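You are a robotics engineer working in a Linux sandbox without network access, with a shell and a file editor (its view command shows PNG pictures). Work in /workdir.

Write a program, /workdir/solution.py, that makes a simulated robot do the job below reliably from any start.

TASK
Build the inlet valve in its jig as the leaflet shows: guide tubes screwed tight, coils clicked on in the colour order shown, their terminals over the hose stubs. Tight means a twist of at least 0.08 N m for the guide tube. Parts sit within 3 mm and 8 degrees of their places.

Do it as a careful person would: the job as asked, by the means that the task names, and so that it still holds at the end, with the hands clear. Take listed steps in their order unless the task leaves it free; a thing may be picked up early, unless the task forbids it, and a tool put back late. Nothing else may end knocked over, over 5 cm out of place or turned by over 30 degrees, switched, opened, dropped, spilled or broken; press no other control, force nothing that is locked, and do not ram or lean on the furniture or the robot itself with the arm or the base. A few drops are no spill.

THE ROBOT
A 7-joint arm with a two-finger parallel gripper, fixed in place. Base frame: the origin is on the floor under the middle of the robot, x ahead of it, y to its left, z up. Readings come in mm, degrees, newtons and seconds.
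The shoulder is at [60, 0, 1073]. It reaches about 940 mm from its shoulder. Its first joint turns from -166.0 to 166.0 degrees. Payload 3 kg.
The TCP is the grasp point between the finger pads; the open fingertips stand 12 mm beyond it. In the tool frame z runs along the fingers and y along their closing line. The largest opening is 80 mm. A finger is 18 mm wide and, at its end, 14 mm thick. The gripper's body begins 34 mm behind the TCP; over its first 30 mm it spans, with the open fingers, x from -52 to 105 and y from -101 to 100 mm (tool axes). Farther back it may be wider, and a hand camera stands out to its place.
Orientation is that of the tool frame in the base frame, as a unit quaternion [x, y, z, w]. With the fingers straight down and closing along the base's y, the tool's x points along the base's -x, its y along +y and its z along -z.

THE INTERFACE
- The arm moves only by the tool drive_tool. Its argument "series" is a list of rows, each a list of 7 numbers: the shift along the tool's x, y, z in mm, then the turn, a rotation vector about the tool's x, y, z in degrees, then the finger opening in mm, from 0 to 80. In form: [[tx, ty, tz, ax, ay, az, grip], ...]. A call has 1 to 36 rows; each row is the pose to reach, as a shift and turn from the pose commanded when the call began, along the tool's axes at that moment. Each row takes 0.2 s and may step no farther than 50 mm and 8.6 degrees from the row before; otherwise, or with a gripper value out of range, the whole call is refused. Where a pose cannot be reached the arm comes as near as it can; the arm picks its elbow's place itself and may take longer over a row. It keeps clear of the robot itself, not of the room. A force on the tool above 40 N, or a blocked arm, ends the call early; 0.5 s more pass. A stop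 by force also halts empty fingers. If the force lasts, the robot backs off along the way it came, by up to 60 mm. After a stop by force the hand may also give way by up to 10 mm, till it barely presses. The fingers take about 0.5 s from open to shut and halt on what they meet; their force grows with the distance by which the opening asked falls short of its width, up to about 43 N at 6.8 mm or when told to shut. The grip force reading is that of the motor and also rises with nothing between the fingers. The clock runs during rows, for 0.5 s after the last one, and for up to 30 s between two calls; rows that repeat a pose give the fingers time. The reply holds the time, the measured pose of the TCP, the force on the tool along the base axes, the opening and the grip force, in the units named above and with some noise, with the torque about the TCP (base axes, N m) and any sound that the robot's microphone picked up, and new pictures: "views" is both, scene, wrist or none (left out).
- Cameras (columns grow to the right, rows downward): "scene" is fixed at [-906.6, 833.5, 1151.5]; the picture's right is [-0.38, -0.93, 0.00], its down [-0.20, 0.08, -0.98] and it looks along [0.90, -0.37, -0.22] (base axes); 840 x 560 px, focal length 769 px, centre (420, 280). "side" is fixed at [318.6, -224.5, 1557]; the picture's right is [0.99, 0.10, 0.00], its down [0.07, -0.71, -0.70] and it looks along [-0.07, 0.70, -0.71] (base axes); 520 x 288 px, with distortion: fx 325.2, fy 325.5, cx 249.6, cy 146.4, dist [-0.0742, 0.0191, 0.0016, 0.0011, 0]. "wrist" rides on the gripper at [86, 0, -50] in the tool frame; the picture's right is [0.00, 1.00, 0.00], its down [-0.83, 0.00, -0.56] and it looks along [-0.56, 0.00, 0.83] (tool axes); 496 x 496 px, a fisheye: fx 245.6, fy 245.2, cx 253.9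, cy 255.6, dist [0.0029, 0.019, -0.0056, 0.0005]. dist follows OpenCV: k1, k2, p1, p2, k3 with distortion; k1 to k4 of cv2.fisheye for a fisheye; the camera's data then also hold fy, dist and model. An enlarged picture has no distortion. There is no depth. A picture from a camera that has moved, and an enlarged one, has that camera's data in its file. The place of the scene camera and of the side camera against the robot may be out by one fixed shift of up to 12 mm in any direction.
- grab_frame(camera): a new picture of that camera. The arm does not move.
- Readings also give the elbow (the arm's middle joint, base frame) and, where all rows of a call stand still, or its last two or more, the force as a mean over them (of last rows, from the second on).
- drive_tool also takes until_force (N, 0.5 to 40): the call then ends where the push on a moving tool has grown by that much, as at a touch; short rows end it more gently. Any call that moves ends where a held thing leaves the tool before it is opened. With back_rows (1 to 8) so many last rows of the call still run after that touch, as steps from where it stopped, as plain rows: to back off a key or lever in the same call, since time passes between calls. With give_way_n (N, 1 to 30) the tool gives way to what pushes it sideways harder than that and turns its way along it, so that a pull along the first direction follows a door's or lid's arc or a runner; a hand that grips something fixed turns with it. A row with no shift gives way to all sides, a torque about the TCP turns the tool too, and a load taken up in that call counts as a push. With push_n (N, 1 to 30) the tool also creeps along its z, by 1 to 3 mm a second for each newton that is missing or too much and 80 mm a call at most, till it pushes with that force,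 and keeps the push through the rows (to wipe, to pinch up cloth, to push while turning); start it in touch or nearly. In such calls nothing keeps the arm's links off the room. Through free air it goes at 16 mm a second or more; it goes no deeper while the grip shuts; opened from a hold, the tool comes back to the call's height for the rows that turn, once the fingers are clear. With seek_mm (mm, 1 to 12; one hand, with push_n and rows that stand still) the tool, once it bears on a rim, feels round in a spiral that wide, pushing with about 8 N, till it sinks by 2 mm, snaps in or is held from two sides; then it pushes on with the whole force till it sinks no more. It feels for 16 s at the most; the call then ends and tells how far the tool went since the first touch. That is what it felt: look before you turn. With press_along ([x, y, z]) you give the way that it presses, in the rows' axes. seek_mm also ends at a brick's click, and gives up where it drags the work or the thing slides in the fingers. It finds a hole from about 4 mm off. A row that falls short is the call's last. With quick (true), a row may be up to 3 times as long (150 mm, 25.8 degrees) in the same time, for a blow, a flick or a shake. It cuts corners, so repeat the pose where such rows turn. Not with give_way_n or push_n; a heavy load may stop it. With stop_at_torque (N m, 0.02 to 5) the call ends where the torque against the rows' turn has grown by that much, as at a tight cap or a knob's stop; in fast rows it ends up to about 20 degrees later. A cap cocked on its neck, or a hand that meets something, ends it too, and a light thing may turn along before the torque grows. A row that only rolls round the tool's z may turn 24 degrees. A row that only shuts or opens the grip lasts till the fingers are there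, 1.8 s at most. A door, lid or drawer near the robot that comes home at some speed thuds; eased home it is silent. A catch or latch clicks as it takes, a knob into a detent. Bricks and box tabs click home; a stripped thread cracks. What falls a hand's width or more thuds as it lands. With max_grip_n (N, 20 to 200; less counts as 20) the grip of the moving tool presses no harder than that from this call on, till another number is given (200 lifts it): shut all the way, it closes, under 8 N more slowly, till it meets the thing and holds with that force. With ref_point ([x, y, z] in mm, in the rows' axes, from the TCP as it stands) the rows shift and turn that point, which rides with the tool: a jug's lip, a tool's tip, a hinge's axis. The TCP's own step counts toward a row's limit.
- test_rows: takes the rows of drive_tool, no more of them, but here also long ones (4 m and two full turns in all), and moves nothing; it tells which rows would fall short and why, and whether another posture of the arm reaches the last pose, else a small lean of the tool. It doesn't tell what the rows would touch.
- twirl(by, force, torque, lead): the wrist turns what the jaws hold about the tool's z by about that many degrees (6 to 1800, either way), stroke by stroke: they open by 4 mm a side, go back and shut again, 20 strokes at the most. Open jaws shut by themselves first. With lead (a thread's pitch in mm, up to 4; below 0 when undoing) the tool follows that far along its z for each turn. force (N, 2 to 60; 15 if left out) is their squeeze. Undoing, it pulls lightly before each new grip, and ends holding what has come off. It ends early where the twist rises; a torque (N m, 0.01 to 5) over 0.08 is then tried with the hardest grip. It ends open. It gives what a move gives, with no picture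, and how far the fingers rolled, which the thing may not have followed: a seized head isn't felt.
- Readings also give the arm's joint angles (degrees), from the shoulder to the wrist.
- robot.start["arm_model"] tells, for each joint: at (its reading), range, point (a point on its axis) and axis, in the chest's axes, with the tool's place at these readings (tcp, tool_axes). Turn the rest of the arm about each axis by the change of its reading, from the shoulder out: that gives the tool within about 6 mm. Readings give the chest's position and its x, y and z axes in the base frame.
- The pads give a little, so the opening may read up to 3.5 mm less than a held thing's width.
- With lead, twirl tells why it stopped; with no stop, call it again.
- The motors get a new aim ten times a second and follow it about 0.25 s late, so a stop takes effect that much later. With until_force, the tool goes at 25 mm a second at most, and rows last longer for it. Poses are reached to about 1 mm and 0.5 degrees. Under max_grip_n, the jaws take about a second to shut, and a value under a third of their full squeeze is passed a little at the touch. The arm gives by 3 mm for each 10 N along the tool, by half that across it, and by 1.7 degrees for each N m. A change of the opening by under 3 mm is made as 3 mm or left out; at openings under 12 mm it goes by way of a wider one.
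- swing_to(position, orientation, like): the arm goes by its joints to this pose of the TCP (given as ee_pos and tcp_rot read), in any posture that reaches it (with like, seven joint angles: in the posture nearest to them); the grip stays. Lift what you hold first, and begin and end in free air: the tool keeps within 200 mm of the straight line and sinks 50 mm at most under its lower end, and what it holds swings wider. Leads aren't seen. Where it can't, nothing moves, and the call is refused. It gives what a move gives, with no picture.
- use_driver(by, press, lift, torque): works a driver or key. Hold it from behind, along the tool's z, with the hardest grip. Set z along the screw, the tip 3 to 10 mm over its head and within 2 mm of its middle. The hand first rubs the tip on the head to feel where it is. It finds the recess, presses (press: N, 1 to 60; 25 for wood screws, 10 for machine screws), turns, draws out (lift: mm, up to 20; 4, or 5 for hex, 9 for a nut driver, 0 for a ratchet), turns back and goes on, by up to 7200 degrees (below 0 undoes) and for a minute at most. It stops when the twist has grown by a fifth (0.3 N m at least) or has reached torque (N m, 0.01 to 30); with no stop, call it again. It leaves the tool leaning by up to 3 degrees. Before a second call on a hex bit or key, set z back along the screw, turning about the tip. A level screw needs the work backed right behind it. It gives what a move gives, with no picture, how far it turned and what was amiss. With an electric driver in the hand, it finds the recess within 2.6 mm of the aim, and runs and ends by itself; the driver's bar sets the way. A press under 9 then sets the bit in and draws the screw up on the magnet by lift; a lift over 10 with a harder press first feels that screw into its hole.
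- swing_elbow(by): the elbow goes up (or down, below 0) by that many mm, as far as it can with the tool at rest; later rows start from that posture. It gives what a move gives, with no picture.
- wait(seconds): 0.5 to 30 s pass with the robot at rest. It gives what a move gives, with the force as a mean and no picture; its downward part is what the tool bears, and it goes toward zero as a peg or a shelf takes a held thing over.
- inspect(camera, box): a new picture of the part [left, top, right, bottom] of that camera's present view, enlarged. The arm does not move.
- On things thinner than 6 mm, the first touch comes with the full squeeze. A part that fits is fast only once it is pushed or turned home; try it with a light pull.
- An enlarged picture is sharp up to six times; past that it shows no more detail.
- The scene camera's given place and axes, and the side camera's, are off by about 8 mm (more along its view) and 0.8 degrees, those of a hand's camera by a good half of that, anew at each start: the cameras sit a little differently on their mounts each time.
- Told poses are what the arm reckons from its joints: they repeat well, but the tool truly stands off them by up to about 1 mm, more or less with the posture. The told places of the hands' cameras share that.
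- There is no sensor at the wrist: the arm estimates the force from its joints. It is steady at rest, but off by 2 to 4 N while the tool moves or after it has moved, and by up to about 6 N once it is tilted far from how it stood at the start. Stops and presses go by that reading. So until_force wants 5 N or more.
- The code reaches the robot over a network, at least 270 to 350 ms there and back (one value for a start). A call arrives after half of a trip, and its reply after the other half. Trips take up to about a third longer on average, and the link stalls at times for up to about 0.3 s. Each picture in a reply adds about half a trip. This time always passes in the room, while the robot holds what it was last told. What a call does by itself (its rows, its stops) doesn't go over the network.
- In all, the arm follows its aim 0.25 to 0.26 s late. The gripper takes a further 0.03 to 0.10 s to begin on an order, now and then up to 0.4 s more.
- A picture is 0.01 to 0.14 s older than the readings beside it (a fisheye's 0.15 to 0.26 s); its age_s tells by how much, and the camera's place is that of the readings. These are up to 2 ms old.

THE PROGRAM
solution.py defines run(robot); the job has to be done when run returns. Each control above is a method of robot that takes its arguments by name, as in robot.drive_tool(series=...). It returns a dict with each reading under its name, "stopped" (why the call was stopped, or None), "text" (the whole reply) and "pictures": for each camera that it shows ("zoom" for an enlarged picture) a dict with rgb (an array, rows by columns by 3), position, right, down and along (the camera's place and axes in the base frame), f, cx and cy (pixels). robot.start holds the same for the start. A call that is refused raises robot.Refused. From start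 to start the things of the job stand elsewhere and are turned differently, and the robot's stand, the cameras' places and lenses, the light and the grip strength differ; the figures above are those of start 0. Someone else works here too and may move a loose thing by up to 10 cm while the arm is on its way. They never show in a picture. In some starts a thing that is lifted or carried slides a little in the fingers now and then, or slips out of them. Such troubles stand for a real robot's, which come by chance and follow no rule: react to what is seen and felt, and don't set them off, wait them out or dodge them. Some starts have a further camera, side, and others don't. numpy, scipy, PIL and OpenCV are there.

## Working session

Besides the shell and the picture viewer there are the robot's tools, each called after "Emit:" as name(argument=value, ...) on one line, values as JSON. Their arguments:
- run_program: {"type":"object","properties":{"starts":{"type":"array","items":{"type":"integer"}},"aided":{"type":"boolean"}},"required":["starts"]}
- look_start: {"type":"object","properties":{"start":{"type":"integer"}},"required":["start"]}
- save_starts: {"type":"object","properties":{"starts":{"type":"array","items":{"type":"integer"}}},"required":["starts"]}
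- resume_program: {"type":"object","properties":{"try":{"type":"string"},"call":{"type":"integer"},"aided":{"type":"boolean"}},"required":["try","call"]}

Start 0 reads:
t: 0.0
ee_pos: [-44.5, 419.0, 1099.6]
tcp_rot: [0.0, 1.0, 0.0, 0.0]
ft_force: [0.0, 0.0, 0.0]
torque: [0.0, 0.0, 0.0]
opening: 80.0
grip_force: 0.1
joint angles: [72.2, -24.6, 28.7, 136.6, 12.7, 65.8, 93.4]
elbow: [2.0, -49.9, 1389.9]
chest position: [-0.2, 0.1, 1073.0]
chest axes: [[1.0, 0.0, 0.0], [0.0, 1.0, 0.0], [0.0, 0.0, 1.0]]
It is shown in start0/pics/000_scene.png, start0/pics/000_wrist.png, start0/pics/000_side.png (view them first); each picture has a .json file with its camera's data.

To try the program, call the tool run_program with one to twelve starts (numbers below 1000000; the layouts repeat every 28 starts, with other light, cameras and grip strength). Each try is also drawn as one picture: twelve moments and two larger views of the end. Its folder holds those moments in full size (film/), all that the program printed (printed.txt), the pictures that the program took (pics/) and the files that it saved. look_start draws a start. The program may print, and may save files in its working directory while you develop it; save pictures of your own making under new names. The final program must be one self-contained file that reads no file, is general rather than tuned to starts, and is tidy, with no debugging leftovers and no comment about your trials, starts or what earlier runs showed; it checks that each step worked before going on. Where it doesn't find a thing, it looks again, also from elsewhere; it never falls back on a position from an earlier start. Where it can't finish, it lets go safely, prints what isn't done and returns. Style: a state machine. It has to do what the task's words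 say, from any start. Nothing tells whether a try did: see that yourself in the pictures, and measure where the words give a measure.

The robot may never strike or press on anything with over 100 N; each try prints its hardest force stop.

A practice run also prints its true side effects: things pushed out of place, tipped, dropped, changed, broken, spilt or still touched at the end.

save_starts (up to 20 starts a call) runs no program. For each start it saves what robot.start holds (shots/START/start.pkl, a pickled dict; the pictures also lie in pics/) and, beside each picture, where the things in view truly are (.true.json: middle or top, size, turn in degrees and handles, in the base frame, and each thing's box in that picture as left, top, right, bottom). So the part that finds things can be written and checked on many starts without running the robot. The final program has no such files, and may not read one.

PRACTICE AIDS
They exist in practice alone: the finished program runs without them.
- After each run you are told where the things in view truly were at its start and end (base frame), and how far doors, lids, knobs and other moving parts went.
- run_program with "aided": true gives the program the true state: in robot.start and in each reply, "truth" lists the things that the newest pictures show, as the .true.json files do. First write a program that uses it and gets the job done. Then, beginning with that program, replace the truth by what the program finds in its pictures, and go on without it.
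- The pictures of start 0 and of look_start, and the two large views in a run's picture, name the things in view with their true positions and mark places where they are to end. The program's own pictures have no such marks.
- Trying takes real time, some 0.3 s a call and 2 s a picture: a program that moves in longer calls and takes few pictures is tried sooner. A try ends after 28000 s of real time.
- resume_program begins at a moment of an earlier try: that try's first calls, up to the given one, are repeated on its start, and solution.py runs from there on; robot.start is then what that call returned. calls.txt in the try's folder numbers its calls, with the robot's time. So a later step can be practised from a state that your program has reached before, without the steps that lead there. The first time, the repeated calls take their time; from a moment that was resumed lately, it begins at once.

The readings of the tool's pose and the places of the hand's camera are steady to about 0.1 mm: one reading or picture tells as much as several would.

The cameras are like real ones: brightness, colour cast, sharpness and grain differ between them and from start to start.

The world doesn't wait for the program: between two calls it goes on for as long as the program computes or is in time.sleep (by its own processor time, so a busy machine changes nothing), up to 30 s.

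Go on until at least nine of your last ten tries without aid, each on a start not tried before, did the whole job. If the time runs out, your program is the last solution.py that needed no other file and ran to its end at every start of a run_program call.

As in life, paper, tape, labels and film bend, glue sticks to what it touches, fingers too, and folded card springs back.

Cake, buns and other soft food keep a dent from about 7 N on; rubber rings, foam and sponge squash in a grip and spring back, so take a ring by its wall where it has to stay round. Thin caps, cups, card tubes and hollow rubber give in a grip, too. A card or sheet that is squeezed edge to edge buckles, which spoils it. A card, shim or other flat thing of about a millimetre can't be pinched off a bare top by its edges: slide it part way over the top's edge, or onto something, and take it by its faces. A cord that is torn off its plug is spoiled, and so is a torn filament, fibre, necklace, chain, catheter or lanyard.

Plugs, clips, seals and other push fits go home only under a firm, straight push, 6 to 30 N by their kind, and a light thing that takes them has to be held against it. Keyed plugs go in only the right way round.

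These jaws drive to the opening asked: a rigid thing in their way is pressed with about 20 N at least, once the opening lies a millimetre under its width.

```bash
cd /workdir; ls -laR . | head -50; cat start0/pics/*.json; nproc; free -g; python3 -c "import cv2, scipy, numpy; print(cv2.__version__, scipy.__version__, numpy.__version__)"; python3 --version
```

```text
.:
total 16
drwxr-xr-x  4 agent agent 4096 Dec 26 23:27 .
drwxr-xr-x 22 root  root  4096 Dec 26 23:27 ..
drwxr-xr-x  2 agent agent 4096 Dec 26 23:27 pics
drwxr-xr-x  3 agent agent 4096 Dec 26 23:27 start0

./pics:
total 8
drwxr-xr-x 2 agent agent 4096 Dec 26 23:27 .
drwxr-xr-x 4 agent agent 4096 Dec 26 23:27 ..

./start0:
total 12
drwxr-xr-x 3 agent agent 4096 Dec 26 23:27 .
drwxr-xr-x 4 agent agent 4096 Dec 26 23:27 ..
drwxr-xr-x 2 agent agent 4096 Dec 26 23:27 pics

./start0/pics:
total 1268
drwxr-xr-x 2 agent agent   4096 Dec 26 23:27 .
drwxr-xr-x 3 agent agent   4096 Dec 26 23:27 ..
-rw-r--r-- 1 agent agent    198 Jan  1  1970 000_scene.json
-rw-r--r-- 1 agent agent 713624 Jan  1  1970 000_scene.png
-rw-r--r-- 1 agent agent    273 Jan  1  1970 000_side.json
-rw-r--r-- 1 agent agent 244725 Jan  1  1970 000_side.png
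-rw-r--r-- 1 agent agent    271 Jan  1  1970 000_wrist.json
-rw-r--r-- 1 agent agent 312859 Jan  1  1970 000_wrist.png
{"position": [-906.6, 833.5, 1151.5], "right": [-0.3798, -0.9251, 0.0], "down": [-0.1991, 0.0818, -0.9766], "along": [0.9034, -0.3709, -0.2152], "f": 769.3, "cx": 420.0, "cy": 280.0, "age_s": 0.055}{"position": [318.6, -224.5, 1557.0], "right": [0.9947, 0.1029, 0.0], "down": [0.0734, -0.7093, -0.701], "along": [-0.0722, 0.6973, -0.7131], "f": 325.2, "cx": 249.6, "cy": 146.4, "fy": 325.5, "dist": [-0.0742, 0.0191, 0.0016, 0.0011, 0], "model": "radial", "age_s": 0.055}{"position": [-131.3, 419.0, 1150.7], "right": [0.0005, 1.0, -0.0002], "down": [0.8272, -0.0003, 0.5619], "along": [0.5619, -0.0004, -0.8272], "f": 245.6, "cx": 253.9, "cy": 255.6, "fy": 245.2, "dist": [0.0029, 0.019, -0.0056, 0.0005], "model": "fisheye", "age_s": 0.177}2
               total        used        free      shared  buff/cache   available
Mem:               3           0           3           0           0           3
Swap:              0           0           0
4.12.0 1.16.1 2.3.5
Python 3.13.15
```

View /workdir/start0/pics/000_scene.png

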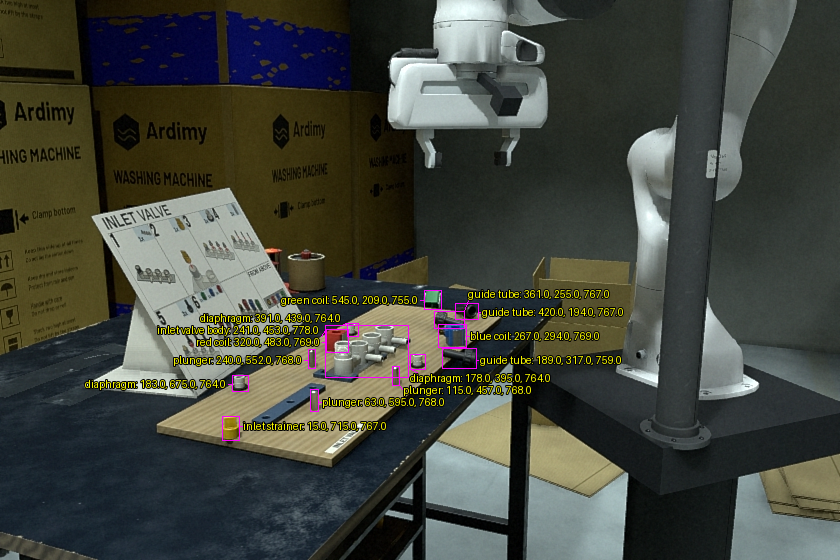

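View /workdir/start0/pics/000_wrist.png

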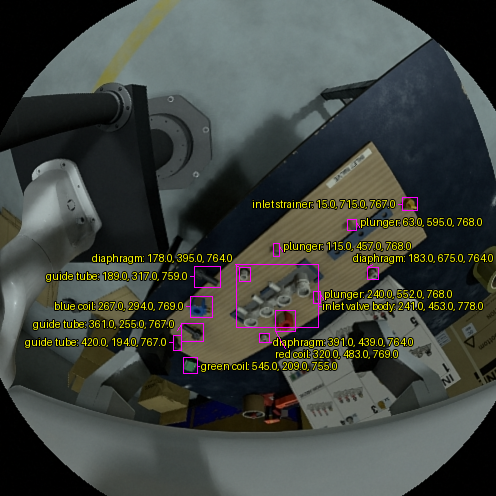

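View /workdir/start0/pics/000_side.png

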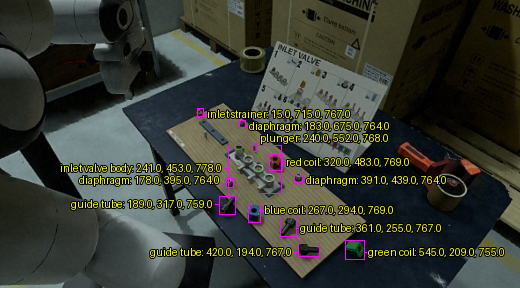

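Emit:
save_starts(starts=[0,1,2,3,4,5,6,7,8,9,10,11,12,13])

```text
shots/0: start.pkl, pics/000_scene.true.json, pics/000_wrist.true.json, pics/000_side.true.json
shots/1: start.pkl, pics/000_scene.true.json, pics/000_wrist.true.json, pics/000_side.true.json
shots/2: start.pkl, pics/000_scene.true.json, pics/000_wrist.true.json, pics/000_side.true.json
shots/3: start.pkl, pics/000_scene.true.json, pics/000_wrist.true.json, pics/000_side.true.json
shots/4: start.pkl, pics/000_scene.true.json, pics/000_wrist.true.json, pics/000_side.true.json
shots/5: start.pkl, pics/000_scene.true.json, pics/000_wrist.true.json, pics/000_side.true.json
shots/6: start.pkl, pics/000_scene.true.json, pics/000_wrist.true.json, pics/000_side.true.json
shots/7: start.pkl, pics/000_scene.true.json, pics/000_wrist.true.json, pics/000_side.true.json
shots/8: start.pkl, pics/000_scene.true.json, pics/000_wrist.true.json, pics/000_side.true.json
shots/9: start.pkl, pics/000_scene.true.json, pics/000_wrist.true.json, pics/000_side.true.json
shots/10: start.pkl, pics/000_scene.true.json, pics/000_wrist.true.json, pics/000_side.true.json
shots/11: start.pkl, pics/000_scene.true.json, pics/000_wrist.true.json, pics/000_side.true.json
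shots/12: start.pkl, pics/000_scene.true.json, pics/000_wrist.true.json, pics/000_side.true.json
shots/13: start.pkl, pics/000_scene.true.json, pics/000_wrist.true.json, pics/000_side.true.json
```

```bash
cd /workdir; ls -R shots/0; cat shots/0/pics/000_scene.true.json; echo; python3 -c "
import pickle
s=pickle.load(open('shots/0/start.pkl','rb'))
for k,v in s.items():
    if k=='pictures':
        for c,p in v.items(): print(c,{a:(b if a!='rgb' else b.shape) for a,b in p.items()})
    else: print(k,v)
"
```

```text
shots/0:
pics
start.pkl

shots/0/pics:
000_scene.json
000_scene.png
000_scene.true.json
000_side.json
000_side.png
000_side.true.json
000_wrist.json
000_wrist.png
000_wrist.true.json
{"time_s": 0.0, "things": [{"name": "diaphragm", "centre": [391.0, 439.0, 764.0], "size": [24.0, 24.0, 19.0], "yaw": 43.0, "tilt": 0, "foot_top_z": [754.0, 773.0], "box": [347, 323, 358, 336]}, {"name": "plunger", "centre": [63.0, 595.0, 768.0], "size": [10.0, 10.0, 28.0], "yaw": -82.0, "tilt": 0, "foot_top_z": [754.0, 782.0], "box": [310, 389, 318, 411]}, {"name": "diaphragm", "centre": [178.0, 395.0, 764.0], "size": [24.0, 24.0, 19.0], "yaw": -111.0, "tilt": 0, "foot_top_z": [754.0, 773.0], "box": [410, 354, 425, 369]}, {"name": "plunger", "centre": [240.0, 552.0, 768.0], "size": [10.0, 10.0, 28.0], "yaw": -30.0, "tilt": 0, "foot_top_z": [754.0, 782.0], "box": [308, 349, 315, 368]}, {"name": "diaphragm", "centre": [183.0, 675.0, 764.0], "size": [24.0, 24.0, 19.0], "yaw": 22.0, "tilt": 0, "foot_top_z": [754.0, 773.0], "box": [232, 375, 248, 391]}, {"name": "plunger", "centre": [115.0, 457.0, 768.0], "size": [10.0, 10.0, 28.0], "yaw": -166.0, "tilt": 0, "foot_top_z": [754.0, 782.0], "box": [392, 366, 399, 385]}, {"name": "inlet strainer", "centre": [15.0, 715.0, 767.0], "size":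 [20.0, 20.0, 27.0], "yaw": -97.0, "tilt": 0, "foot_top_z": [754.0, 781.0], "box": [222, 416, 239, 440]}, {"name": "guide tube", "centre": [420.0, 194.0, 767.0], "size": [31.0, 31.0, 54.0], "yaw": 8.0, "tilt": 102, "foot_top_z": [746.0, 788.0], "box": [455, 303, 478, 319]}, {"name": "red coil", "centre": [320.0, 483.0, 769.0], "size": [33.0, 45.0, 31.0], "yaw": 46.0, "tilt": 0, "foot_top_z": [754.0, 785.0], "box": [326, 329, 348, 352]}, {"name": "guide tube", "centre": [189.0, 317.0, 759.0], "size": [31.0, 31.0, 54.0], "yaw": -124.0, "tilt": 79, "foot_top_z": [738.0, 780.0], "box": [442, 348, 476, 368]}, {"name": "blue coil", "centre": [267.0, 294.0, 769.0], "size": [33.0, 45.0, 31.0], "yaw": 170.0, "tilt": 0, "foot_top_z": [754.0, 785.0], "box": [438, 324, 466, 347]}, {"name": "guide tube", "centre": [361.0, 255.0, 767.0], "size": [31.0, 31.0, 54.0], "yaw": -124.0, "tilt": 102, "foot_top_z": [746.0, 788.0], "box": [434, 311, 464, 328]}, {"name": "green coil", "centre": [545.0, 209.0, 755.0], "size": [33.0, 45.0, 31.0], "yaw": 59.0, "tilt": 52, "foot_top_z": [728.0, 783.0], "box": [424, 290, 441, 309]}, {"name": "inlet valve body", "centre": [241.0, 453.0, 778.0], "size": [210.0, 68.0, 48.0], "yaw": -45.0, "tilt": 0, "foot_top_z": [754.0, 802.0], "box": [325, 325, 408, 377]}]}
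stopped None
text t: 0.0
ee_pos: [-44.5, 419.0, 1099.6]
tcp_rot: [0.0, 1.0, 0.0, 0.0]
ft_force: [0.0, 0.0, 0.0]
torque: [0.0, 0.0, 0.0]
opening: 80.0
grip_force: 0.1
joint angles: [72.2, -24.6, 28.7, 136.6, 12.7, 65.8, 93.4]
elbow: [2.0, -49.9, 1389.9]
chest position: [-0.2, 0.1, 1073.0]
chest axes: [[1.0, 0.0, 0.0], [0.0, 1.0, 0.0], [0.0, 0.0, 1.0]]
t 0.0
ee_pos [-44.5, 419.0, 1099.6]
tcp_rot [0.0, 1.0, 0.0, 0.0]
ft_force [0.0, 0.0, 0.0]
torque [0.0, 0.0, 0.0]
opening 80.0
grip_force 0.1
joint angles [72.2, -24.6, 28.7, 136.6, 12.7, 65.8, 93.4]
elbow [2.0, -49.9, 1389.9]
chest position [-0.2, 0.1, 1073.0]
chest axes [[1.0, 0.0, 0.0], [0.0, 1.0, 0.0], [0.0, 0.0, 1.0]]
scene {'position': array([-906.6,  833.5, 1151.5]), 'right': array([-0.3798, -0.9251,  0.    ]), 'down': array([-0.1991,  0.0818, -0.9766]), 'along': array([ 0.9034, -0.3709, -0.2152]), 'f': 769.3, 'cx': 420.0, 'cy': 280.0, 'age_s': 0.055, 'rgb': (560, 840, 3)}
wrist {'position': array([-131.3,  419. , 1150.7]), 'right': array([ 5.e-04,  1.e+00, -2.e-04]), 'down': array([ 8.272e-01, -3.000e-04,  5.619e-01]), 'along': array([ 5.619e-01, -4.000e-04, -8.272e-01]), 'f': 245.6, 'cx': 253.9, 'cy': 255.6, 'fy': 245.2, 'dist': array([ 0.0029,  0.019 , -0.0056,  0.0005]), 'model': 'fisheye', 'age_s': 0.177, 'rgb': (496, 496, 3)}
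side {'position': array([ 318.6, -224.5, 1557. ]), 'right': array([0.9947, 0.1029, 0.    ]), 'down': array([ 0.0734, -0.7093, -0.701 ]), 'along': array([-0.0722,  0.6973, -0.7131]), 'f': 325.2, 'cx': 249.6, 'cy': 146.4, 'fy': 325.5, 'dist': array([-0.0742,  0.0191,  0.0016,  0.0011,  0.    ]), 'model': 'radial', 'age_s': 0.055, 'rgb': (288, 520, 3)}
arm_model {'at': [72.21, -24.59, 28.75, 136.59, 12.67, 65.81, 93.45], 'range': [[-164.0, 164.0], [-99.0, 99.0], [-164.0, 164.0], [6.0, 174.0], [-164.0, 164.0], [-33.0, 179.0], [-209.0, 119.0]], 'point': [[60.0, 0.0, 0.0], [60.0, 0.0, 0.0], [19.8, -125.2, 287.3], [2.1, -50.5, 317.4], [-39.0, 331.0, 233.5], [-39.0, 331.0, 233.5], [-44.3, 418.9, 126.5]], 'axis': [[0.0, 0.0, 1.0], [-0.9522, 0.3056, 0.0], [-0.1272, -0.3962, 0.9093], [-0.9685, -0.1484, -0.2001], [-0.0549, 0.9105, -0.4098], [-0.9982, -0.0602, -0.0001], [0.0001, 0.0, -1.0]], 'slides': [False, False, False, False, False, False, False], 'tcp': [-44.3, 418.9, 26.5], 'tool_axes': [[-1.0, -0.0001, -0.0001], [-0.0001, 1.0, 0.0], [0.0001, 0.0, -1.0]]}
```

Emit:
save_starts(starts=[14,15,16,17,18,19,20,21,22,23,24,25,26,27])

```text
shots/14: start.pkl, pics/000_scene.true.json, pics/000_wrist.true.json, pics/000_side.true.json
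shots/15: start.pkl, pics/000_scene.true.json, pics/000_wrist.true.json, pics/000_side.true.json
shots/16: start.pkl, pics/000_scene.true.json, pics/000_wrist.true.json, pics/000_side.true.json
shots/17: start.pkl, pics/000_scene.true.json, pics/000_wrist.true.json, pics/000_side.true.json
shots/18: start.pkl, pics/000_scene.true.json, pics/000_wrist.true.json, pics/000_side.true.json
shots/19: start.pkl, pics/000_scene.true.json, pics/000_wrist.true.json, pics/000_side.true.json
shots/20: start.pkl, pics/000_scene.true.json, pics/000_wrist.true.json, pics/000_side.true.json
shots/21: start.pkl, pics/000_scene.true.json, pics/000_wrist.true.json, pics/000_side.true.json
shots/22: start.pkl, pics/000_scene.true.json, pics/000_wrist.true.json, pics/000_side.true.json
shots/23: start.pkl, pics/000_scene.true.json, pics/000_wrist.true.json, pics/000_side.true.json
shots/24: start.pkl, pics/000_scene.true.json, pics/000_wrist.true.json, pics/000_side.true.json
shots/25: start.pkl, pics/000_scene.true.json, pics/000_wrist.true.json, pics/000_side.true.json
shots/26: start.pkl, pics/000_scene.true.json, pics/000_wrist.true.json, pics/000_side.true.json
shots/27: start.pkl, pics/000_scene.true.json, pics/000_wrist.true.json, pics/000_side.true.json
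```

```bash
cd /workdir; python3 -c "
import pickle,json,numpy as np
from PIL import Image
for i in range(28):
    s=pickle.load(open(f'shots/{i}/start.pkl','rb'))
    print('---',i,s['ee_pos'],s['tcp_rot'],s['joint angles'],s['chest position'],s['arm_model']['point'][0],list(s['pictures']), [ (p['rgb'].shape,p['f']) for p in s['pictures'].values()])
    th={}
    for c in s['pictures']:
        for t in json.load(open(f'shots/{i}/pics/000_{c}.true.json'))['things']:
            th[(t['name'],tuple(t['centre']))]=t
    for k in sorted(th):
        t=th[k]
        if i<6 or 'body' in t['name']: print('   ',t['name'],t['centre'],t['size'],t['yaw'],t['tilt'],t['foot_top_z'])
    print('   n',len(th), sorted(k[0] for k in th if 'coil' in k[0]))
"
```

```text
--- 0 [-44.5, 419.0, 1099.6] [0.0, 1.0, 0.0, 0.0] [72.2, -24.6, 28.7, 136.6, 12.7, 65.8, 93.4] [-0.2, 0.1, 1073.0] [60.0, 0.0, 0.0] ['scene', 'wrist', 'side'] [((560, 840, 3), 769.3), ((496, 496, 3), 245.6), ((288, 520, 3), 325.2)]
    blue coil [267.0, 294.0, 769.0] [33.0, 45.0, 31.0] 170.0 0 [754.0, 785.0]
    diaphragm [178.0, 395.0, 764.0] [24.0, 24.0, 19.0] -111.0 0 [754.0, 773.0]
    diaphragm [183.0, 675.0, 764.0] [24.0, 24.0, 19.0] 22.0 0 [754.0, 773.0]
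    diaphragm [391.0, 439.0, 764.0] [24.0, 24.0, 19.0] 43.0 0 [754.0, 773.0]
    green coil [545.0, 209.0, 755.0] [33.0, 45.0, 31.0] 59.0 52 [728.0, 783.0]
    guide tube [189.0, 317.0, 759.0] [31.0, 31.0, 54.0] -124.0 79 [738.0, 780.0]
    guide tube [361.0, 255.0, 767.0] [31.0, 31.0, 54.0] -124.0 102 [746.0, 788.0]
    guide tube [420.0, 194.0, 767.0] [31.0, 31.0, 54.0] 8.0 102 [746.0, 788.0]
    inlet strainer [15.0, 715.0, 767.0] [20.0, 20.0, 27.0] -97.0 0 [754.0, 781.0]
    inlet valve body [241.0, 453.0, 778.0] [210.0, 68.0, 48.0] -45.0 0 [754.0, 802.0]
    plunger [63.0, 595.0, 768.0] [10.0, 10.0, 28.0] -82.0 0 [754.0, 782.0]
    plunger [115.0, 457.0, 768.0] [10.0, 10.0, 28.0] -166.0 0 [754.0, 782.0]
    plunger [240.0, 552.0, 768.0] [10.0, 10.0, 28.0] -30.0 0 [754.0, 782.0]
    red coil [320.0, 483.0, 769.0] [33.0, 45.0, 31.0] 46.0 0 [754.0, 785.0]
   n 14 ['blue coil', 'green coil', 'red coil']
--- 1 [144.9, 380.6, 1098.2] [0.001, 1.0, 0.002, 0.001] [77.2, -29.3, 0.2, 143.7, 0.1, 65.4, 77.4] [0.0, 0.0, 1073.1] [60.0, 0.0, 0.0] ['scene', 'wrist', 'side'] [((560, 840, 3), 769.3), ((496, 496, 3), 245.6), ((288, 520, 3), 353.0)]
    blue coil [326.0, 139.0, 756.0] [33.0, 45.0, 31.0] -77.0 90 [740.0, 773.0]
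    diaphragm [85.0, 444.0, 764.0] [24.0, 24.0, 19.0] -173.0 0 [754.0, 773.0]
    diaphragm [130.0, 427.0, 764.0] [24.0, 24.0, 19.0] -120.0 0 [754.0, 773.0]
    diaphragm [320.0, 494.0, 764.0] [24.0, 24.0, 19.0] 141.0 0 [754.0, 773.0]
    green coil [588.0, 331.0, 761.0] [33.0, 45.0, 31.0] 94.0 28 [735.0, 788.0]
    guide tube [389.0, 250.0, 767.0] [31.0, 31.0, 54.0] 23.0 102 [746.0, 788.0]
    guide tube [452.0, 158.0, 760.0] [31.0, 31.0, 54.0] -56.0 76 [738.0, 781.0]
    guide tube [464.0, 235.0, 767.0] [31.0, 31.0, 54.0] 26.0 102 [746.0, 788.0]
    inlet strainer [61.0, 513.0, 767.0] [20.0, 20.0, 27.0] 123.0 0 [754.0, 781.0]
    inlet valve board [247.0, 460.0, 751.0] [700.0, 260.0, 22.0] -45.0 0 [740.0, 762.0]
    inlet valve body [241.0, 453.0, 778.0] [210.0, 68.0, 48.0] -45.0 0 [754.0, 802.0]
    plunger [39.0, 763.0, 754.0] [10.0, 10.0, 28.0] 160.0 0 [740.0, 768.0]
    plunger [122.0, 530.0, 768.0] [10.0, 10.0, 28.0] 61.0 0 [754.0, 782.0]
    plunger [175.0, 690.0, 768.0] [10.0, 10.0, 28.0] 14.0 0 [754.0, 782.0]
    red coil [420.0, 301.0, 769.0] [33.0, 45.0, 31.0] 28.0 0 [754.0, 785.0]
   n 15 ['blue coil', 'green coil', 'red coil']
--- 2 [425.2, 349.5, 1101.4] [0.0, 1.0, 0.0, 0.0] [42.5, -8.5, 1.2, 123.8, 0.2, 64.7, 43.6] [-0.0, 0.0, 1073.0] [60.0, 0.0, 0.0] ['scene', 'wrist', 'side'] [((560, 840, 3), 769.3), ((496, 496, 3), 245.6), ((288, 520, 3), 374.7)]
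    blue coil [370.0, -21.0, 769.0] [33.0, 45.0, 31.0] -103.0 0 [754.0, 785.0]
    diaphragm [383.0, 291.0, 764.0] [24.0, 24.0, 19.0] 121.0 0 [754.0, 773.0]
    diaphragm [505.0, 615.0, 750.0] [24.0, 24.0, 19.0] 86.0 0 [740.0, 759.0]
    diaphragm [570.0, 354.0, 764.0] [24.0, 24.0, 19.0] -148.0 0 [754.0, 773.0]
    green coil [414.0, 398.0, 769.0] [33.0, 45.0, 31.0] 62.0 0 [754.0, 785.0]
    guide tube [393.0, 105.0, 767.0] [31.0, 31.0, 54.0] 5.0 102 [746.0, 788.0]
    guide tube [471.0, 5.0, 767.0] [31.0, 31.0, 54.0] -158.0 102 [746.0, 788.0]
    guide tube [498.0, -139.0, 753.0] [31.0, 31.0, 54.0] -167.0 102 [731.0, 774.0]
    inlet strainer [352.0, 162.0, 753.0] [20.0, 20.0, 27.0] -42.0 0 [740.0, 767.0]
    inlet valve board [500.0, 250.0, 751.0] [700.0, 260.0, 22.0] -90.0 0 [740.0, 762.0]
    inlet valve body [491.0, 250.0, 778.0] [210.0, 68.0, 48.0] -90.0 0 [754.0, 802.0]
    inlet valve leaflet [768.0, 317.0, 873.0] [420.0, 193.0, 265.0] -92.0 0 [740.0, 1005.0]
    plunger [392.0, 336.0, 768.0] [10.0, 10.0, 28.0] 2.0 0 [754.0, 782.0]
    plunger [400.0, 460.0, 768.0] [10.0, 10.0, 28.0] 97.0 0 [754.0, 782.0]
    plunger [587.0, 528.0, 768.0] [10.0, 10.0, 28.0] -57.0 0 [754.0, 782.0]
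    red coil [569.0, 227.0, 769.0] [33.0, 45.0, 31.0] 21.0 0 [754.0, 785.0]
   n 16 ['blue coil', 'green coil', 'red coil']
--- 3 [382.8, 133.4, 1030.3] [0.0, 1.0, -0.001, -0.001] [21.6, -33.0, 0.9, 156.9, 0.5, 56.3, 22.1] [-0.0, 0.1, 1073.0] [60.0, 0.0, 0.0] ['scene', 'wrist', 'side'] [((560, 840, 3), 725.3), ((496, 496, 3), 245.6), ((288, 520, 3), 374.7)]
    blue coil [493.0, 58.0, 769.0] [33.0, 45.0, 31.0] 0.0 0 [754.0, 785.0]
    diaphragm [374.0, 535.0, 763.0] [24.0, 24.0, 19.0] -145.0 0 [754.0, 773.0]
    diaphragm [397.0, 359.0, 764.0] [24.0, 24.0, 19.0] 51.0 0 [754.0, 773.0]
    diaphragm [427.0, 624.0, 764.0] [24.0, 24.0, 19.0] -116.0 0 [754.0, 773.0]
    green coil [598.0, 291.0, 769.0] [33.0, 45.0, 31.0] 47.0 0 [754.0, 785.0]
    guide tube [517.0, -2.0, 767.0] [31.0, 31.0, 54.0] -139.0 102 [740.0, 793.0]
    guide tube [586.0, -62.0, 759.0] [31.0, 31.0, 54.0] -105.0 79 [738.0, 780.0]
    guide tube [618.0, 206.0, 766.0] [31.0, 31.0, 54.0] 15.0 104 [743.0, 790.0]
    inlet strainer [547.0, 638.0, 767.0] [20.0, 20.0, 27.0] 54.0 0 [754.0, 781.0]
    inlet valve board [500.0, 300.0, 751.0] [700.0, 260.0, 22.0] -90.0 0 [740.0, 762.0]
    inlet valve body [491.0, 300.0, 778.0] [210.0, 68.0, 48.0] -90.0 0 [754.0, 802.0]
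    plunger [356.0, 421.0, 745.0] [10.0, 10.0, 28.0] -87.0 90 [739.0, 751.0]
    plunger [488.0, 657.0, 754.0] [10.0, 10.0, 28.0] -177.0 0 [740.0, 768.0]
    plunger [557.0, 455.0, 768.0] [10.0, 10.0, 28.0] -109.0 0 [754.0, 782.0]
    red coil [547.0, 144.0, 769.0] [33.0, 45.0, 31.0] 48.0 0 [754.0, 785.0]
   n 15 ['blue coil', 'green coil', 'red coil']
--- 4 [181.7, 501.3, 1054.3] [0.001, 1.0, 0.0, 0.0] [76.3, -4.4, 0.0, 126.3, 0.0, 58.1, 76.4] [0.1, 0.2, 1073.0] [60.0, 0.0, 0.0] ['scene', 'wrist', 'side'] [((560, 840, 3), 746.3), ((496, 496, 3), 245.6), ((288, 520, 3), 343.6)]
    blue coil [449.0, 324.0, 769.0] [33.0, 45.0, 31.0] 45.0 0 [754.0, 785.0]
    diaphragm [69.0, 692.0, 764.0] [24.0, 24.0, 19.0] 65.0 0 [754.0, 773.0]
    diaphragm [120.0, 681.0, 764.0] [24.0, 24.0, 19.0] -67.0 0 [754.0, 773.0]
    diaphragm [224.0, 476.0, 750.0] [24.0, 24.0, 19.0] -41.0 106 [733.0, 766.0]
    green coil [179.0, 568.0, 769.0] [33.0, 45.0, 31.0] 20.0 0 [754.0, 785.0]
    guide tube [401.0, 616.0, 767.0] [31.0, 31.0, 54.0] 52.0 102 [744.0, 789.0]
    guide tube [431.0, 505.0, 767.0] [31.0, 31.0, 54.0] -68.0 102 [744.0, 789.0]
    guide tube [592.0, 483.0, 767.0] [31.0, 31.0, 54.0] 123.0 102 [741.0, 793.0]
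    inlet strainer [362.0, 662.0, 767.0] [20.0, 20.0, 27.0] 46.0 0 [754.0, 781.0]
    inlet valve board [318.0, 601.0, 751.0] [700.0, 260.0, 22.0] -45.0 0 [740.0, 762.0]
    inlet valve body [312.0, 595.0, 778.0] [210.0, 68.0, 48.0] -45.0 0 [754.0, 802.0]
    plunger [55.0, 808.0, 768.0] [10.0, 10.0, 28.0] -15.0 0 [754.0, 782.0]
    plunger [199.0, 516.0, 745.0] [10.0, 10.0, 28.0] -38.0 90 [739.0, 751.0]
    plunger [348.0, 727.0, 768.0] [10.0, 10.0, 28.0] -55.0 0 [754.0, 782.0]
    red coil [308.0, 507.0, 769.0] [33.0, 45.0, 31.0] -140.0 0 [754.0, 785.0]
   n 15 ['blue coil', 'green coil', 'red coil']
--- 5 [389.2, -146.7, 1012.7] [0.0, 1.0, -0.001, 0.001] [-18.6, -29.4, -5.5, 156.9, -3.4, 52.3, -21.3] [-0.2, -0.1, 1073.1] [60.0, 0.0, 0.0] ['scene', 'wrist', 'side'] [((560, 840, 3), 769.3), ((496, 496, 3), 245.6), ((288, 520, 3), 374.7)]
    blue coil [527.0, -176.0, 762.0] [33.0, 45.0, 31.0] 173.0 90 [740.0, 785.0]
    diaphragm [463.0, 99.0, 764.0] [24.0, 24.0, 19.0] 48.0 0 [754.0, 773.0]
    diaphragm [604.0, 225.0, 764.0] [24.0, 24.0, 19.0] -176.0 0 [754.0, 773.0]
    diaphragm [671.0, 230.0, 764.0] [24.0, 24.0, 19.0] -19.0 0 [754.0, 773.0]
    green coil [372.0, 93.0, 756.0] [33.0, 45.0, 31.0] -96.0 90 [740.0, 773.0]
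    guide tube [617.0, -231.0, 753.0] [31.0, 31.0, 54.0] 141.0 102 [727.0, 778.0]
    guide tube [633.0, 105.0, 767.0] [31.0, 31.0, 54.0] 70.0 102 [743.0, 790.0]
    guide tube [666.0, 306.0, 767.0] [31.0, 31.0, 54.0] -120.0 102 [744.0, 789.0]
    inlet strainer [511.0, 560.0, 753.0] [20.0, 20.0, 27.0] 93.0 0 [740.0, 767.0]
    plunger [440.0, 191.0, 768.0] [10.0, 10.0, 28.0] -32.0 0 [754.0, 782.0]
    plunger [475.0, 359.0, 768.0] [10.0, 10.0, 28.0] 8.0 0 [754.0, 782.0]
    plunger [617.0, 406.0, 768.0] [10.0, 10.0, 28.0] -161.0 0 [754.0, 782.0]
    red coil [586.0, -76.0, 769.0] [33.0, 45.0, 31.0] -95.0 0 [754.0, 785.0]
   n 13 ['blue coil', 'green coil', 'red coil']
--- 6 [154.2, 387.3, 1016.6] [0.0, 1.0, 0.0, 0.0] [74.8, -22.0, 1.6, 150.3, 0.7, 51.8, 75.8] [-0.1, -0.2, 1073.1] [60.0, 0.0, 0.0] ['scene', 'wrist', 'side'] [((560, 840, 3), 744.4), ((496, 496, 3), 245.6), ((288, 520, 3), 290.3)]
   n 13 ['blue coil', 'green coil', 'red coil']
--- 7 [148.4, 436.2, 1084.9] [-0.001, 1.0, 0.0, 0.0] [77.4, -18.2, 1.1, 136.2, 0.3, 62.1, 78.2] [-0.0, -0.2, 1073.0] [60.0, 0.0, 0.0] ['scene', 'wrist', 'side'] [((560, 840, 3), 769.3), ((496, 496, 3), 245.6), ((288, 520, 3), 374.7)]
    inlet valve body [276.0, 560.0, 778.0] [210.0, 68.0, 48.0] -45.0 0 [754.0, 802.0]
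   n 15 ['blue coil', 'green coil', 'red coil']
--- 8 [381.4, 260.1, 1042.0] [-0.001, 1.0, -0.001, 0.0] [38.5, -21.3, 0.5, 145.6, 0.2, 55.7, 38.8] [-0.2, -0.0, 1073.0] [60.0, 0.0, 0.0] ['scene', 'wrist', 'side'] [((560, 840, 3), 769.3), ((496, 496, 3), 245.6), ((288, 520, 3), 374.7)]
    inlet valve body [441.0, 150.0, 778.0] [210.0, 68.0, 48.0] -90.0 0 [754.0, 802.0]
   n 16 ['blue coil', 'green coil', 'red coil']
--- 9 [124.4, 514.3, 1075.2] [0.001, 1.0, 0.0, 0.0] [76.2, -5.2, 6.5, 124.0, 0.7, 61.1, 82.4] [-0.0, 0.2, 1073.1] [60.0, 0.0, 0.0] ['scene', 'wrist', 'side'] [((560, 840, 3), 769.3), ((496, 496, 3), 245.6), ((288, 520, 3), 291.1)]
    inlet valve body [312.0, 524.0, 778.0] [210.0, 68.0, 48.0] -45.0 0 [754.0, 802.0]
   n 15 ['blue coil', 'green coil', 'red coil']
--- 10 [496.2, -72.3, 1025.8] [0.0, 1.0, 0.0, 0.0] [-1.2, -15.1, -8.0, 142.2, -2.6, 52.7, -7.4] [-0.1, 0.1, 1073.0] [60.0, 0.0, 0.0] ['scene', 'wrist', 'side'] [((560, 840, 3), 762.3), ((496, 496, 3), 245.6), ((288, 520, 3), 306.5)]
    inlet valve body [630.0, -135.0, 778.0] [210.0, 68.0, 48.0] -135.0 0 [754.0, 802.0]
   n 15 ['blue coil', 'green coil', 'red coil']
--- 11 [438.0, 289.3, 999.4] [-0.001, 1.0, 0.0, 0.001] [37.4, -6.8, 0.0, 138.0, 0.0, 48.8, 37.3] [-0.1, -0.1, 1072.9] [60.0, 0.0, 0.0] ['scene', 'wrist', 'side'] [((560, 840, 3), 734.4), ((496, 496, 3), 245.6), ((288, 520, 3), 318.0)]
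    inlet valve body [491.0, 350.0, 778.0] [210.0, 68.0, 48.0] -90.0 0 [754.0, 802.0]
   n 16 ['blue coil', 'green coil', 'red coil']
--- 12 [383.3, 297.3, 1101.2] [-0.001, 1.0, 0.0, 0.0] [42.3, -20.1, 0.3, 135.4, 0.1, 64.7, 42.4] [-0.1, -0.1, 1073.1] [60.0, 0.0, 0.0] ['scene', 'wrist', 'side'] [((560, 840, 3), 769.3), ((496, 496, 3), 245.6), ((288, 520, 3), 367.8)]
    inlet valve body [441.0, 200.0, 778.0] [210.0, 68.0, 48.0] -90.0 0 [754.0, 802.0]
   n 16 ['blue coil', 'green coil', 'red coil']
--- 13 [414.2, 252.7, 1011.4] [0.0, 1.0, 0.0, 0.0] [35.0, -14.9, 0.4, 144.5, 0.2, 50.4, 35.4] [-0.1, 0.1, 1073.1] [60.0, 0.0, 0.0] ['scene', 'wrist', 'side'] [((560, 840, 3), 747.4), ((496, 496, 3), 245.6), ((288, 520, 3), 374.7)]
    inlet valve body [312.0, 524.0, 778.0] [210.0, 68.0, 48.0] -45.0 0 [754.0, 802.0]
   n 15 ['blue coil', 'green coil', 'red coil']
--- 14 [367.5, 245.4, 1102.4] [0.0, 1.0, 0.0, -0.001] [38.1, -28.6, 0.5, 142.5, 0.3, 66.2, 38.4] [-0.0, 0.0, 1072.9] [60.0, 0.0, 0.0] ['scene', 'wrist', 'side'] [((560, 840, 3), 769.3), ((496, 496, 3), 245.6), ((288, 520, 3), 374.7)]
    inlet valve body [641.0, 200.0, 778.0] [210.0, 68.0, 48.0] -90.0 0 [754.0, 802.0]
   n 14 ['blue coil', 'green coil', 'red coil']
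--- 15 [311.4, 436.2, 1005.3] [0.0, 1.0, 0.0, 0.0] [60.0, -2.9, 0.1, 132.3, 0.0, 50.5, 60.1] [0.1, 0.1, 1072.9] [60.0, 0.0, 0.0] ['scene', 'wrist', 'side'] [((560, 840, 3), 769.3), ((496, 496, 3), 245.6), ((288, 520, 3), 361.5)]
    inlet valve body [491.0, 250.0, 778.0] [210.0, 68.0, 48.0] -90.0 0 [754.0, 802.0]
   n 15 ['blue coil', 'green coil', 'red coil']
--- 16 [437.6, -110.0, 999.4] [0.0, 1.0, 0.0, 0.0] [-5.1, -21.7, -11.3, 152.4, -5.4, 49.0, -12.0] [-0.0, -0.0, 1072.9] [60.0, 0.0, 0.0] ['scene', 'wrist', 'side'] [((560, 840, 3), 769.3), ((496, 496, 3), 245.6), ((288, 520, 3), 374.7)]
    inlet valve body [491.0, 200.0, 778.0] [210.0, 68.0, 48.0] -90.0 0 [754.0, 802.0]
   n 15 ['blue coil', 'green coil', 'red coil']
--- 17 [175.6, 355.3, 996.9] [0.0, 1.0, 0.0, 0.0] [70.7, -24.8, 1.4, 155.9, 0.8, 48.9, 71.4] [-0.0, -0.0, 1073.1] [60.0, 0.0, 0.0] ['scene', 'wrist', 'side'] [((560, 840, 3), 769.3), ((496, 496, 3), 245.6), ((288, 520, 3), 372.7)]
   n 13 ['blue coil', 'green coil', 'red coil']
--- 18 [364.1, 384.6, 1061.0] [0.0, 1.0, 0.0, 0.0] [51.6, -9.1, 0.1, 130.5, 0.0, 58.5, 51.7] [-0.0, -0.0, 1072.9] [60.0, 0.0, 0.0] ['scene', 'wrist', 'side'] [((560, 840, 3), 663.2), ((496, 496, 3), 245.6), ((288, 520, 3), 326.3)]
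    inlet valve body [491.0, 300.0, 778.0] [210.0, 68.0, 48.0] -90.0 0 [754.0, 802.0]
   n 15 ['blue coil', 'green coil', 'red coil']
--- 19 [401.9, 39.7, 1040.8] [-0.001, 1.0, 0.0, 0.0] [6.0, -35.1, 0.6, 156.7, 0.4, 58.3, 6.2] [-0.0, 0.0, 1073.0] [60.0, 0.0, 0.0] ['scene', 'wrist', 'side'] [((560, 840, 3), 701.2), ((496, 496, 3), 245.6), ((288, 520, 3), 325.3)]
    inlet valve body [595.0, -170.0, 778.0] [210.0, 68.0, 48.0] -135.0 0 [754.0, 802.0]
   n 15 ['blue coil', 'green coil', 'red coil']
--- 20 [42.4, 527.2, 1055.6] [-0.001, 1.0, 0.0, 0.001] [82.1, -2.5, 9.7, 123.8, 0.4, 58.6, 91.6] [-0.0, 0.0, 1072.9] [60.0, 0.0, 0.0] ['scene', 'wrist', 'side'] [((560, 840, 3), 769.3), ((496, 496, 3), 245.6), ((288, 520, 3), 350.1)]
    inlet valve body [312.0, 524.0, 778.0] [210.0, 68.0, 48.0] -45.0 0 [754.0, 802.0]
   n 15 ['blue coil', 'green coil', 'red coil']
--- 21 [375.7, -118.6, 1101.8] [0.0, 1.0, 0.0, 0.0] [-17.1, -39.8, -3.0, 150.6, -2.1, 69.2, -18.7] [0.1, 0.1, 1073.0] [60.0, 0.0, 0.0] ['scene', 'wrist', 'side'] [((560, 840, 3), 715.6), ((496, 496, 3), 245.6), ((288, 520, 3), 374.7)]
   n 13 ['blue coil', 'green coil', 'red coil']
--- 22 [462.5, 192.2, 1073.2] [0.0, 1.0, 0.0, 0.0] [24.9, -17.5, 0.6, 137.2, 0.2, 60.3, 25.4] [0.0, 0.1, 1073.0] [60.0, 0.0, 0.0] ['scene', 'wrist', 'side'] [((560, 840, 3), 755.8), ((496, 496, 3), 245.6), ((288, 520, 3), 350.5)]
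    inlet valve body [491.0, 250.0, 778.0] [210.0, 68.0, 48.0] -90.0 0 [754.0, 802.0]
   n 16 ['blue coil', 'green coil', 'red coil']
--- 23 [88.8, 393.0, 1017.3] [0.0, 1.0, -0.001, 0.0] [73.6, -23.3, 12.1, 150.9, 6.1, 52.2, 81.1] [0.1, -0.0, 1073.0] [60.0, 0.0, 0.0] ['scene', 'wrist', 'side'] [((560, 840, 3), 769.3), ((496, 496, 3), 245.6), ((288, 520, 3), 374.7)]
    inlet valve body [441.0, 350.0, 778.0] [210.0, 68.0, 48.0] -90.0 0 [754.0, 802.0]
   n 14 ['blue coil', 'green coil', 'red coil']
--- 24 [410.8, 257.8, 1057.2] [0.0, 1.0, 0.0, 0.0] [34.4, -18.4, 1.8, 140.6, 0.7, 57.8, 35.7] [-0.2, 0.1, 1072.8] [60.0, 0.0, 0.0] ['scene', 'wrist', 'side'] [((560, 840, 3), 769.3), ((496, 496, 3), 245.6), ((288, 520, 3), 374.7)]
    inlet valve body [441.0, 300.0, 778.0] [210.0, 68.0, 48.0] -90.0 0 [754.0, 802.0]
   n 16 ['blue coil', 'green coil', 'red coil']
--- 25 [325.8, 358.8, 1095.1] [-0.001, 1.0, -0.001, 0.0] [54.0, -18.5, -0.5, 134.8, -0.3, 63.7, 53.6] [0.1, 0.0, 1072.9] [60.0, 0.0, 0.0] ['scene', 'wrist', 'side'] [((560, 840, 3), 769.3), ((496, 496, 3), 245.6), ((288, 520, 3), 292.1)]
   n 13 ['blue coil', 'green coil', 'red coil']
--- 26 [409.2, 125.2, 1009.4] [-0.003, 1.0, -0.002, 0.001] [19.6, -26.7, 0.2, 155.5, -0.1, 51.2, 19.6] [-0.0, -0.0, 1073.2] [60.0, 0.0, 0.0] ['scene', 'wrist', 'side'] [((560, 840, 3), 769.3), ((496, 496, 3), 245.6), ((288, 520, 3), 374.7)]
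   n 13 ['blue coil', 'green coil', 'red coil']
--- 27 [378.5, 290.3, 1032.6] [0.001, 1.0, 0.0, 0.0] [42.2, -17.5, 0.2, 143.6, 0.1, 53.9, 42.4] [-0.1, -0.1, 1072.9] [60.0, 0.0, 0.0] ['scene', 'wrist', 'side'] [((560, 840, 3), 769.3), ((496, 496, 3), 245.6), ((288, 520, 3), 315.4)]
    inlet valve body [491.0, 350.0, 778.0] [210.0, 68.0, 48.0] -90.0 0 [754.0, 802.0]
   n 16 ['blue coil', 'green coil', 'red coil']
```

```bash
cd /workdir; mkdir -p tools tmp; cat > tools/stats.py <<'E'
import pickle,json,numpy as np,collections
rows=collections.defaultdict(list)
for i in range(28):
    s=pickle.load(open(f'shots/{i}/start.pkl','rb'))
    th={}
    for c in s['pictures']:
        for t in json.load(open(f'shots/{i}/pics/000_{c}.true.json'))['things']:
            th[(t['name'],tuple(t['centre']))]=t
    body=[t for t in th.values() if t['name']=='inlet valve body']
    board=[t for t in th.values() if t['name']=='inlet valve board']
    print(i,[ (t['name'],t['centre'],t['yaw']) for t in th.values() if 'valve' in t['name']])
    ref=None
    if body:
        b=body[0]; a=np.radians(b['yaw']); R=np.array([[np.cos(a),np.sin(a)],[-np.sin(a),np.cos(a)]]); ref=np.array(b['centre'][:2])-R.T@np.array([0,-9])
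    elif board:
        b=board[0]; a=np.radians(b['yaw']); R=np.array([[np.cos(a),np.sin(a)],[-np.sin(a),np.cos(a)]]); ref=np.array(b['centre'][:2])
    for t in th.values():
        n=t['name']
        if 'coil' in n: n='coil'
        if 'valve' in n: continue
        loc=(R@(np.array(t['centre'][:2])-ref)).round() if ref is not None else None
        rows[n].append((t['tilt'],t['centre'][2],i,loc,round(np.hypot(t['centre'][0]-60,t['centre'][1]))))
for n,r in rows.items():
    print(n,len(r))
    c=collections.defaultdict(list)
    for x in r: c[(x[0],x[1])].append(x)
    for k in sorted(c): print('   ',k,len(c[k]),[(x[2],None if x[3] is None else tuple(int(v) for v in x[3])) for x in c[k]][:5])
    L=np.array([x[3] for x in r if x[3] is not None]); print('  range',L.min(0),L.max(0),'reach',min(x[4] for x in r),max(x[4] for x in r))
E
python3 tools/stats.py
python3 -c "
from PIL import Image
im=Image.open('shots/2/pics/000_scene.png'); im.resize((1680,1120),Image.LANCZOS).save('tmp/a.png')
"
```

```text
0 [('inlet valve body', [241.0, 453.0, 778.0], -45.0)]
1 [('inlet valve body', [241.0, 453.0, 778.0], -45.0), ('inlet valve board', [247.0, 460.0, 751.0], -45.0)]
2 [('inlet valve body', [491.0, 250.0, 778.0], -90.0), ('inlet valve board', [500.0, 250.0, 751.0], -90.0), ('inlet valve leaflet', [768.0, 317.0, 873.0], -92.0)]
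3 [('inlet valve body', [491.0, 300.0, 778.0], -90.0), ('inlet valve board', [500.0, 300.0, 751.0], -90.0)]
4 [('inlet valve body', [312.0, 595.0, 778.0], -45.0), ('inlet valve board', [318.0, 601.0, 751.0], -45.0)]
5 []
6 []
7 [('inlet valve body', [276.0, 560.0, 778.0], -45.0), ('inlet valve board', [283.0, 566.0, 751.0], -45.0)]
8 [('inlet valve body', [441.0, 150.0, 778.0], -90.0), ('inlet valve board', [450.0, 150.0, 751.0], -90.0), ('inlet valve leaflet', [722.0, 189.0, 873.0], -93.0)]
9 [('inlet valve body', [312.0, 524.0, 778.0], -45.0), ('inlet valve board', [318.0, 530.0, 751.0], -45.0)]
10 [('inlet valve body', [630.0, -135.0, 778.0], -135.0), ('inlet valve board', [636.0, -141.0, 751.0], -135.0)]
11 [('inlet valve body', [491.0, 350.0, 778.0], -90.0), ('inlet valve board', [500.0, 350.0, 751.0], -90.0), ('inlet valve leaflet', [791.0, 423.0, 873.0], -89.0)]
12 [('inlet valve body', [441.0, 200.0, 778.0], -90.0), ('inlet valve board', [450.0, 200.0, 751.0], -90.0), ('inlet valve leaflet', [712.0, 165.0, 873.0], -91.0)]
13 [('inlet valve body', [312.0, 524.0, 778.0], -45.0), ('inlet valve board', [318.0, 530.0, 751.0], -45.0)]
14 [('inlet valve body', [641.0, 200.0, 778.0], -90.0)]
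15 [('inlet valve body', [491.0, 250.0, 778.0], -90.0), ('inlet valve board', [500.0, 250.0, 751.0], -90.0)]
16 [('inlet valve body', [491.0, 200.0, 778.0], -90.0), ('inlet valve board', [500.0, 200.0, 751.0], -90.0)]
17 []
18 [('inlet valve body', [491.0, 300.0, 778.0], -90.0), ('inlet valve board', [500.0, 300.0, 751.0], -90.0)]
19 [('inlet valve body', [595.0, -170.0, 778.0], -135.0), ('inlet valve board', [601.0, -177.0, 751.0], -135.0)]
20 [('inlet valve body', [312.0, 524.0, 778.0], -45.0), ('inlet valve board', [318.0, 530.0, 751.0], -45.0)]
21 []
22 [('inlet valve body', [491.0, 250.0, 778.0], -90.0), ('inlet valve board', [500.0, 250.0, 751.0], -90.0), ('inlet valve leaflet', [777.0, 271.0, 873.0], -82.0)]
23 [('inlet valve body', [441.0, 350.0, 778.0], -90.0)]
24 [('inlet valve body', [441.0, 300.0, 778.0], -90.0), ('inlet valve board', [450.0, 300.0, 751.0], -90.0), ('inlet valve leaflet', [753.0, 286.0, 873.0], -78.0)]
25 []
26 []
27 [('inlet valve body', [491.0, 350.0, 778.0], -90.0), ('inlet valve board', [500.0, 350.0, 751.0], -90.0), ('inlet valve leaflet', [765.0, 341.0, 873.0], -93.0)]
diaphragm 84
    (0, 750.0) 8 [(2, (-365, 5)), (8, (-364, 131)), (11, (-366, 42)), (13, (-25, -147)), (16, (-178, -148))]
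    (0, 763.0) 2 [(3, (-235, -126)), (21, None)]
    (0, 764.0) 68 [(0, (116, 87)), (0, (-4, -95)), (0, (-198, 107)), (1, (-60, -106)), (1, (-104, -126))]
    (53, 755.0) 1 [(25, None)]
    (56, 755.0) 1 [(24, (-226, -141))]
    (58, 755.0) 1 [(24, (-361, 5))]
    (59, 754.0) 1 [(26, None)]
    (106, 750.0) 2 [(4, (22, -155)), (8, (-376, -2))]
  range [-376. -155.] [156. 131.] reach 412 863
plunger 84
    (0, 754.0) 10 [(1, (-362, 67)), (3, (-357, -12)), (6, None), (9, (-249, 139)), (10, (-282, 142))]
    (0, 768.0) 67 [(0, (-226, -34)), (0, (-71, 60)), (0, (-92, -95)), (1, (-139, -39)), (1, (-214, 112))]
    (90, 745.0) 7 [(3, (-121, -144)), (4, (-24, -145)), (12, (-298, 145)), (17, None), (18, (-30, 144))]
  range [-365. -145.] [117. 149.] reach 390 877
inlet strainer 28
    (0, 753.0) 4 [(2, (88, -148)), (5, None), (19, (-364, -4)), (27, (-250, -145))]
    (0, 767.0) 24 [(0, (-345, 16)), (1, (-170, -94)), (3, (-338, 47)), (4, (-12, 74)), (6, None)]
  range [-364. -148.] [ 88. 114.] reach 323 873
guide tube 84
    (76, 760.0) 1 [(1, (358, -68))]
    (77, 759.0) 1 [(7, (360, 101))]
    (79, 759.0) 2 [(0, (59, -142)), (3, (362, 86))]
    (81, 758.0) 1 [(9, (110, -142))]
    (82, 758.0) 1 [(25, None)]
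    (83, 758.0) 1 [(11, (149, -147))]
    (102, 753.0) 13 [(2, (389, -2)), (5, None), (10, (268, -167)), (14, (337, 187)), (14, (369, -54))]
    (102, 767.0) 56 [(0, (310, -66)), (0, (225, -64)), (1, (312, -5)), (1, (248, -48)), (2, (245, -29))]
    (103, 767.0) 1 [(25, None)]
    (104, 766.0) 1 [(3, (94, 118))]
    (118, 763.0) 1 [(24, (176, 129))]
    (126, 761.0) 5 [(7, (127, -143)), (7, (260, 135)), (11, (204, 142)), (18, (66, -143)), (21, None)]
  range [-134. -173.] [400. 187.] reach 281 789
coil 84
    (0, 769.0) 64 [(0, (35, 68)), (0, (131, -103)), (1, (234, 10)), (2, (23, 69)), (2, (271, -130))]
    (24, 765.0) 1 [(22, (284, 143))]
    (28, 761.0) 1 [(1, (332, 150))]
    (31, 757.0) 1 [(21, None)]
    (52, 755.0) 3 [(0, (387, 33)), (12, (308, 157)), (26, None)]
    (90, 756.0) 12 [(1, (282, -171)), (5, None), (7, (292, -168)), (11, (389, 47)), (13, (394, 0))]
    (90, 762.0) 2 [(5, None), (24, (24, -167))]
  range [-148. -173.] [403. 157.] reach 287 732
```

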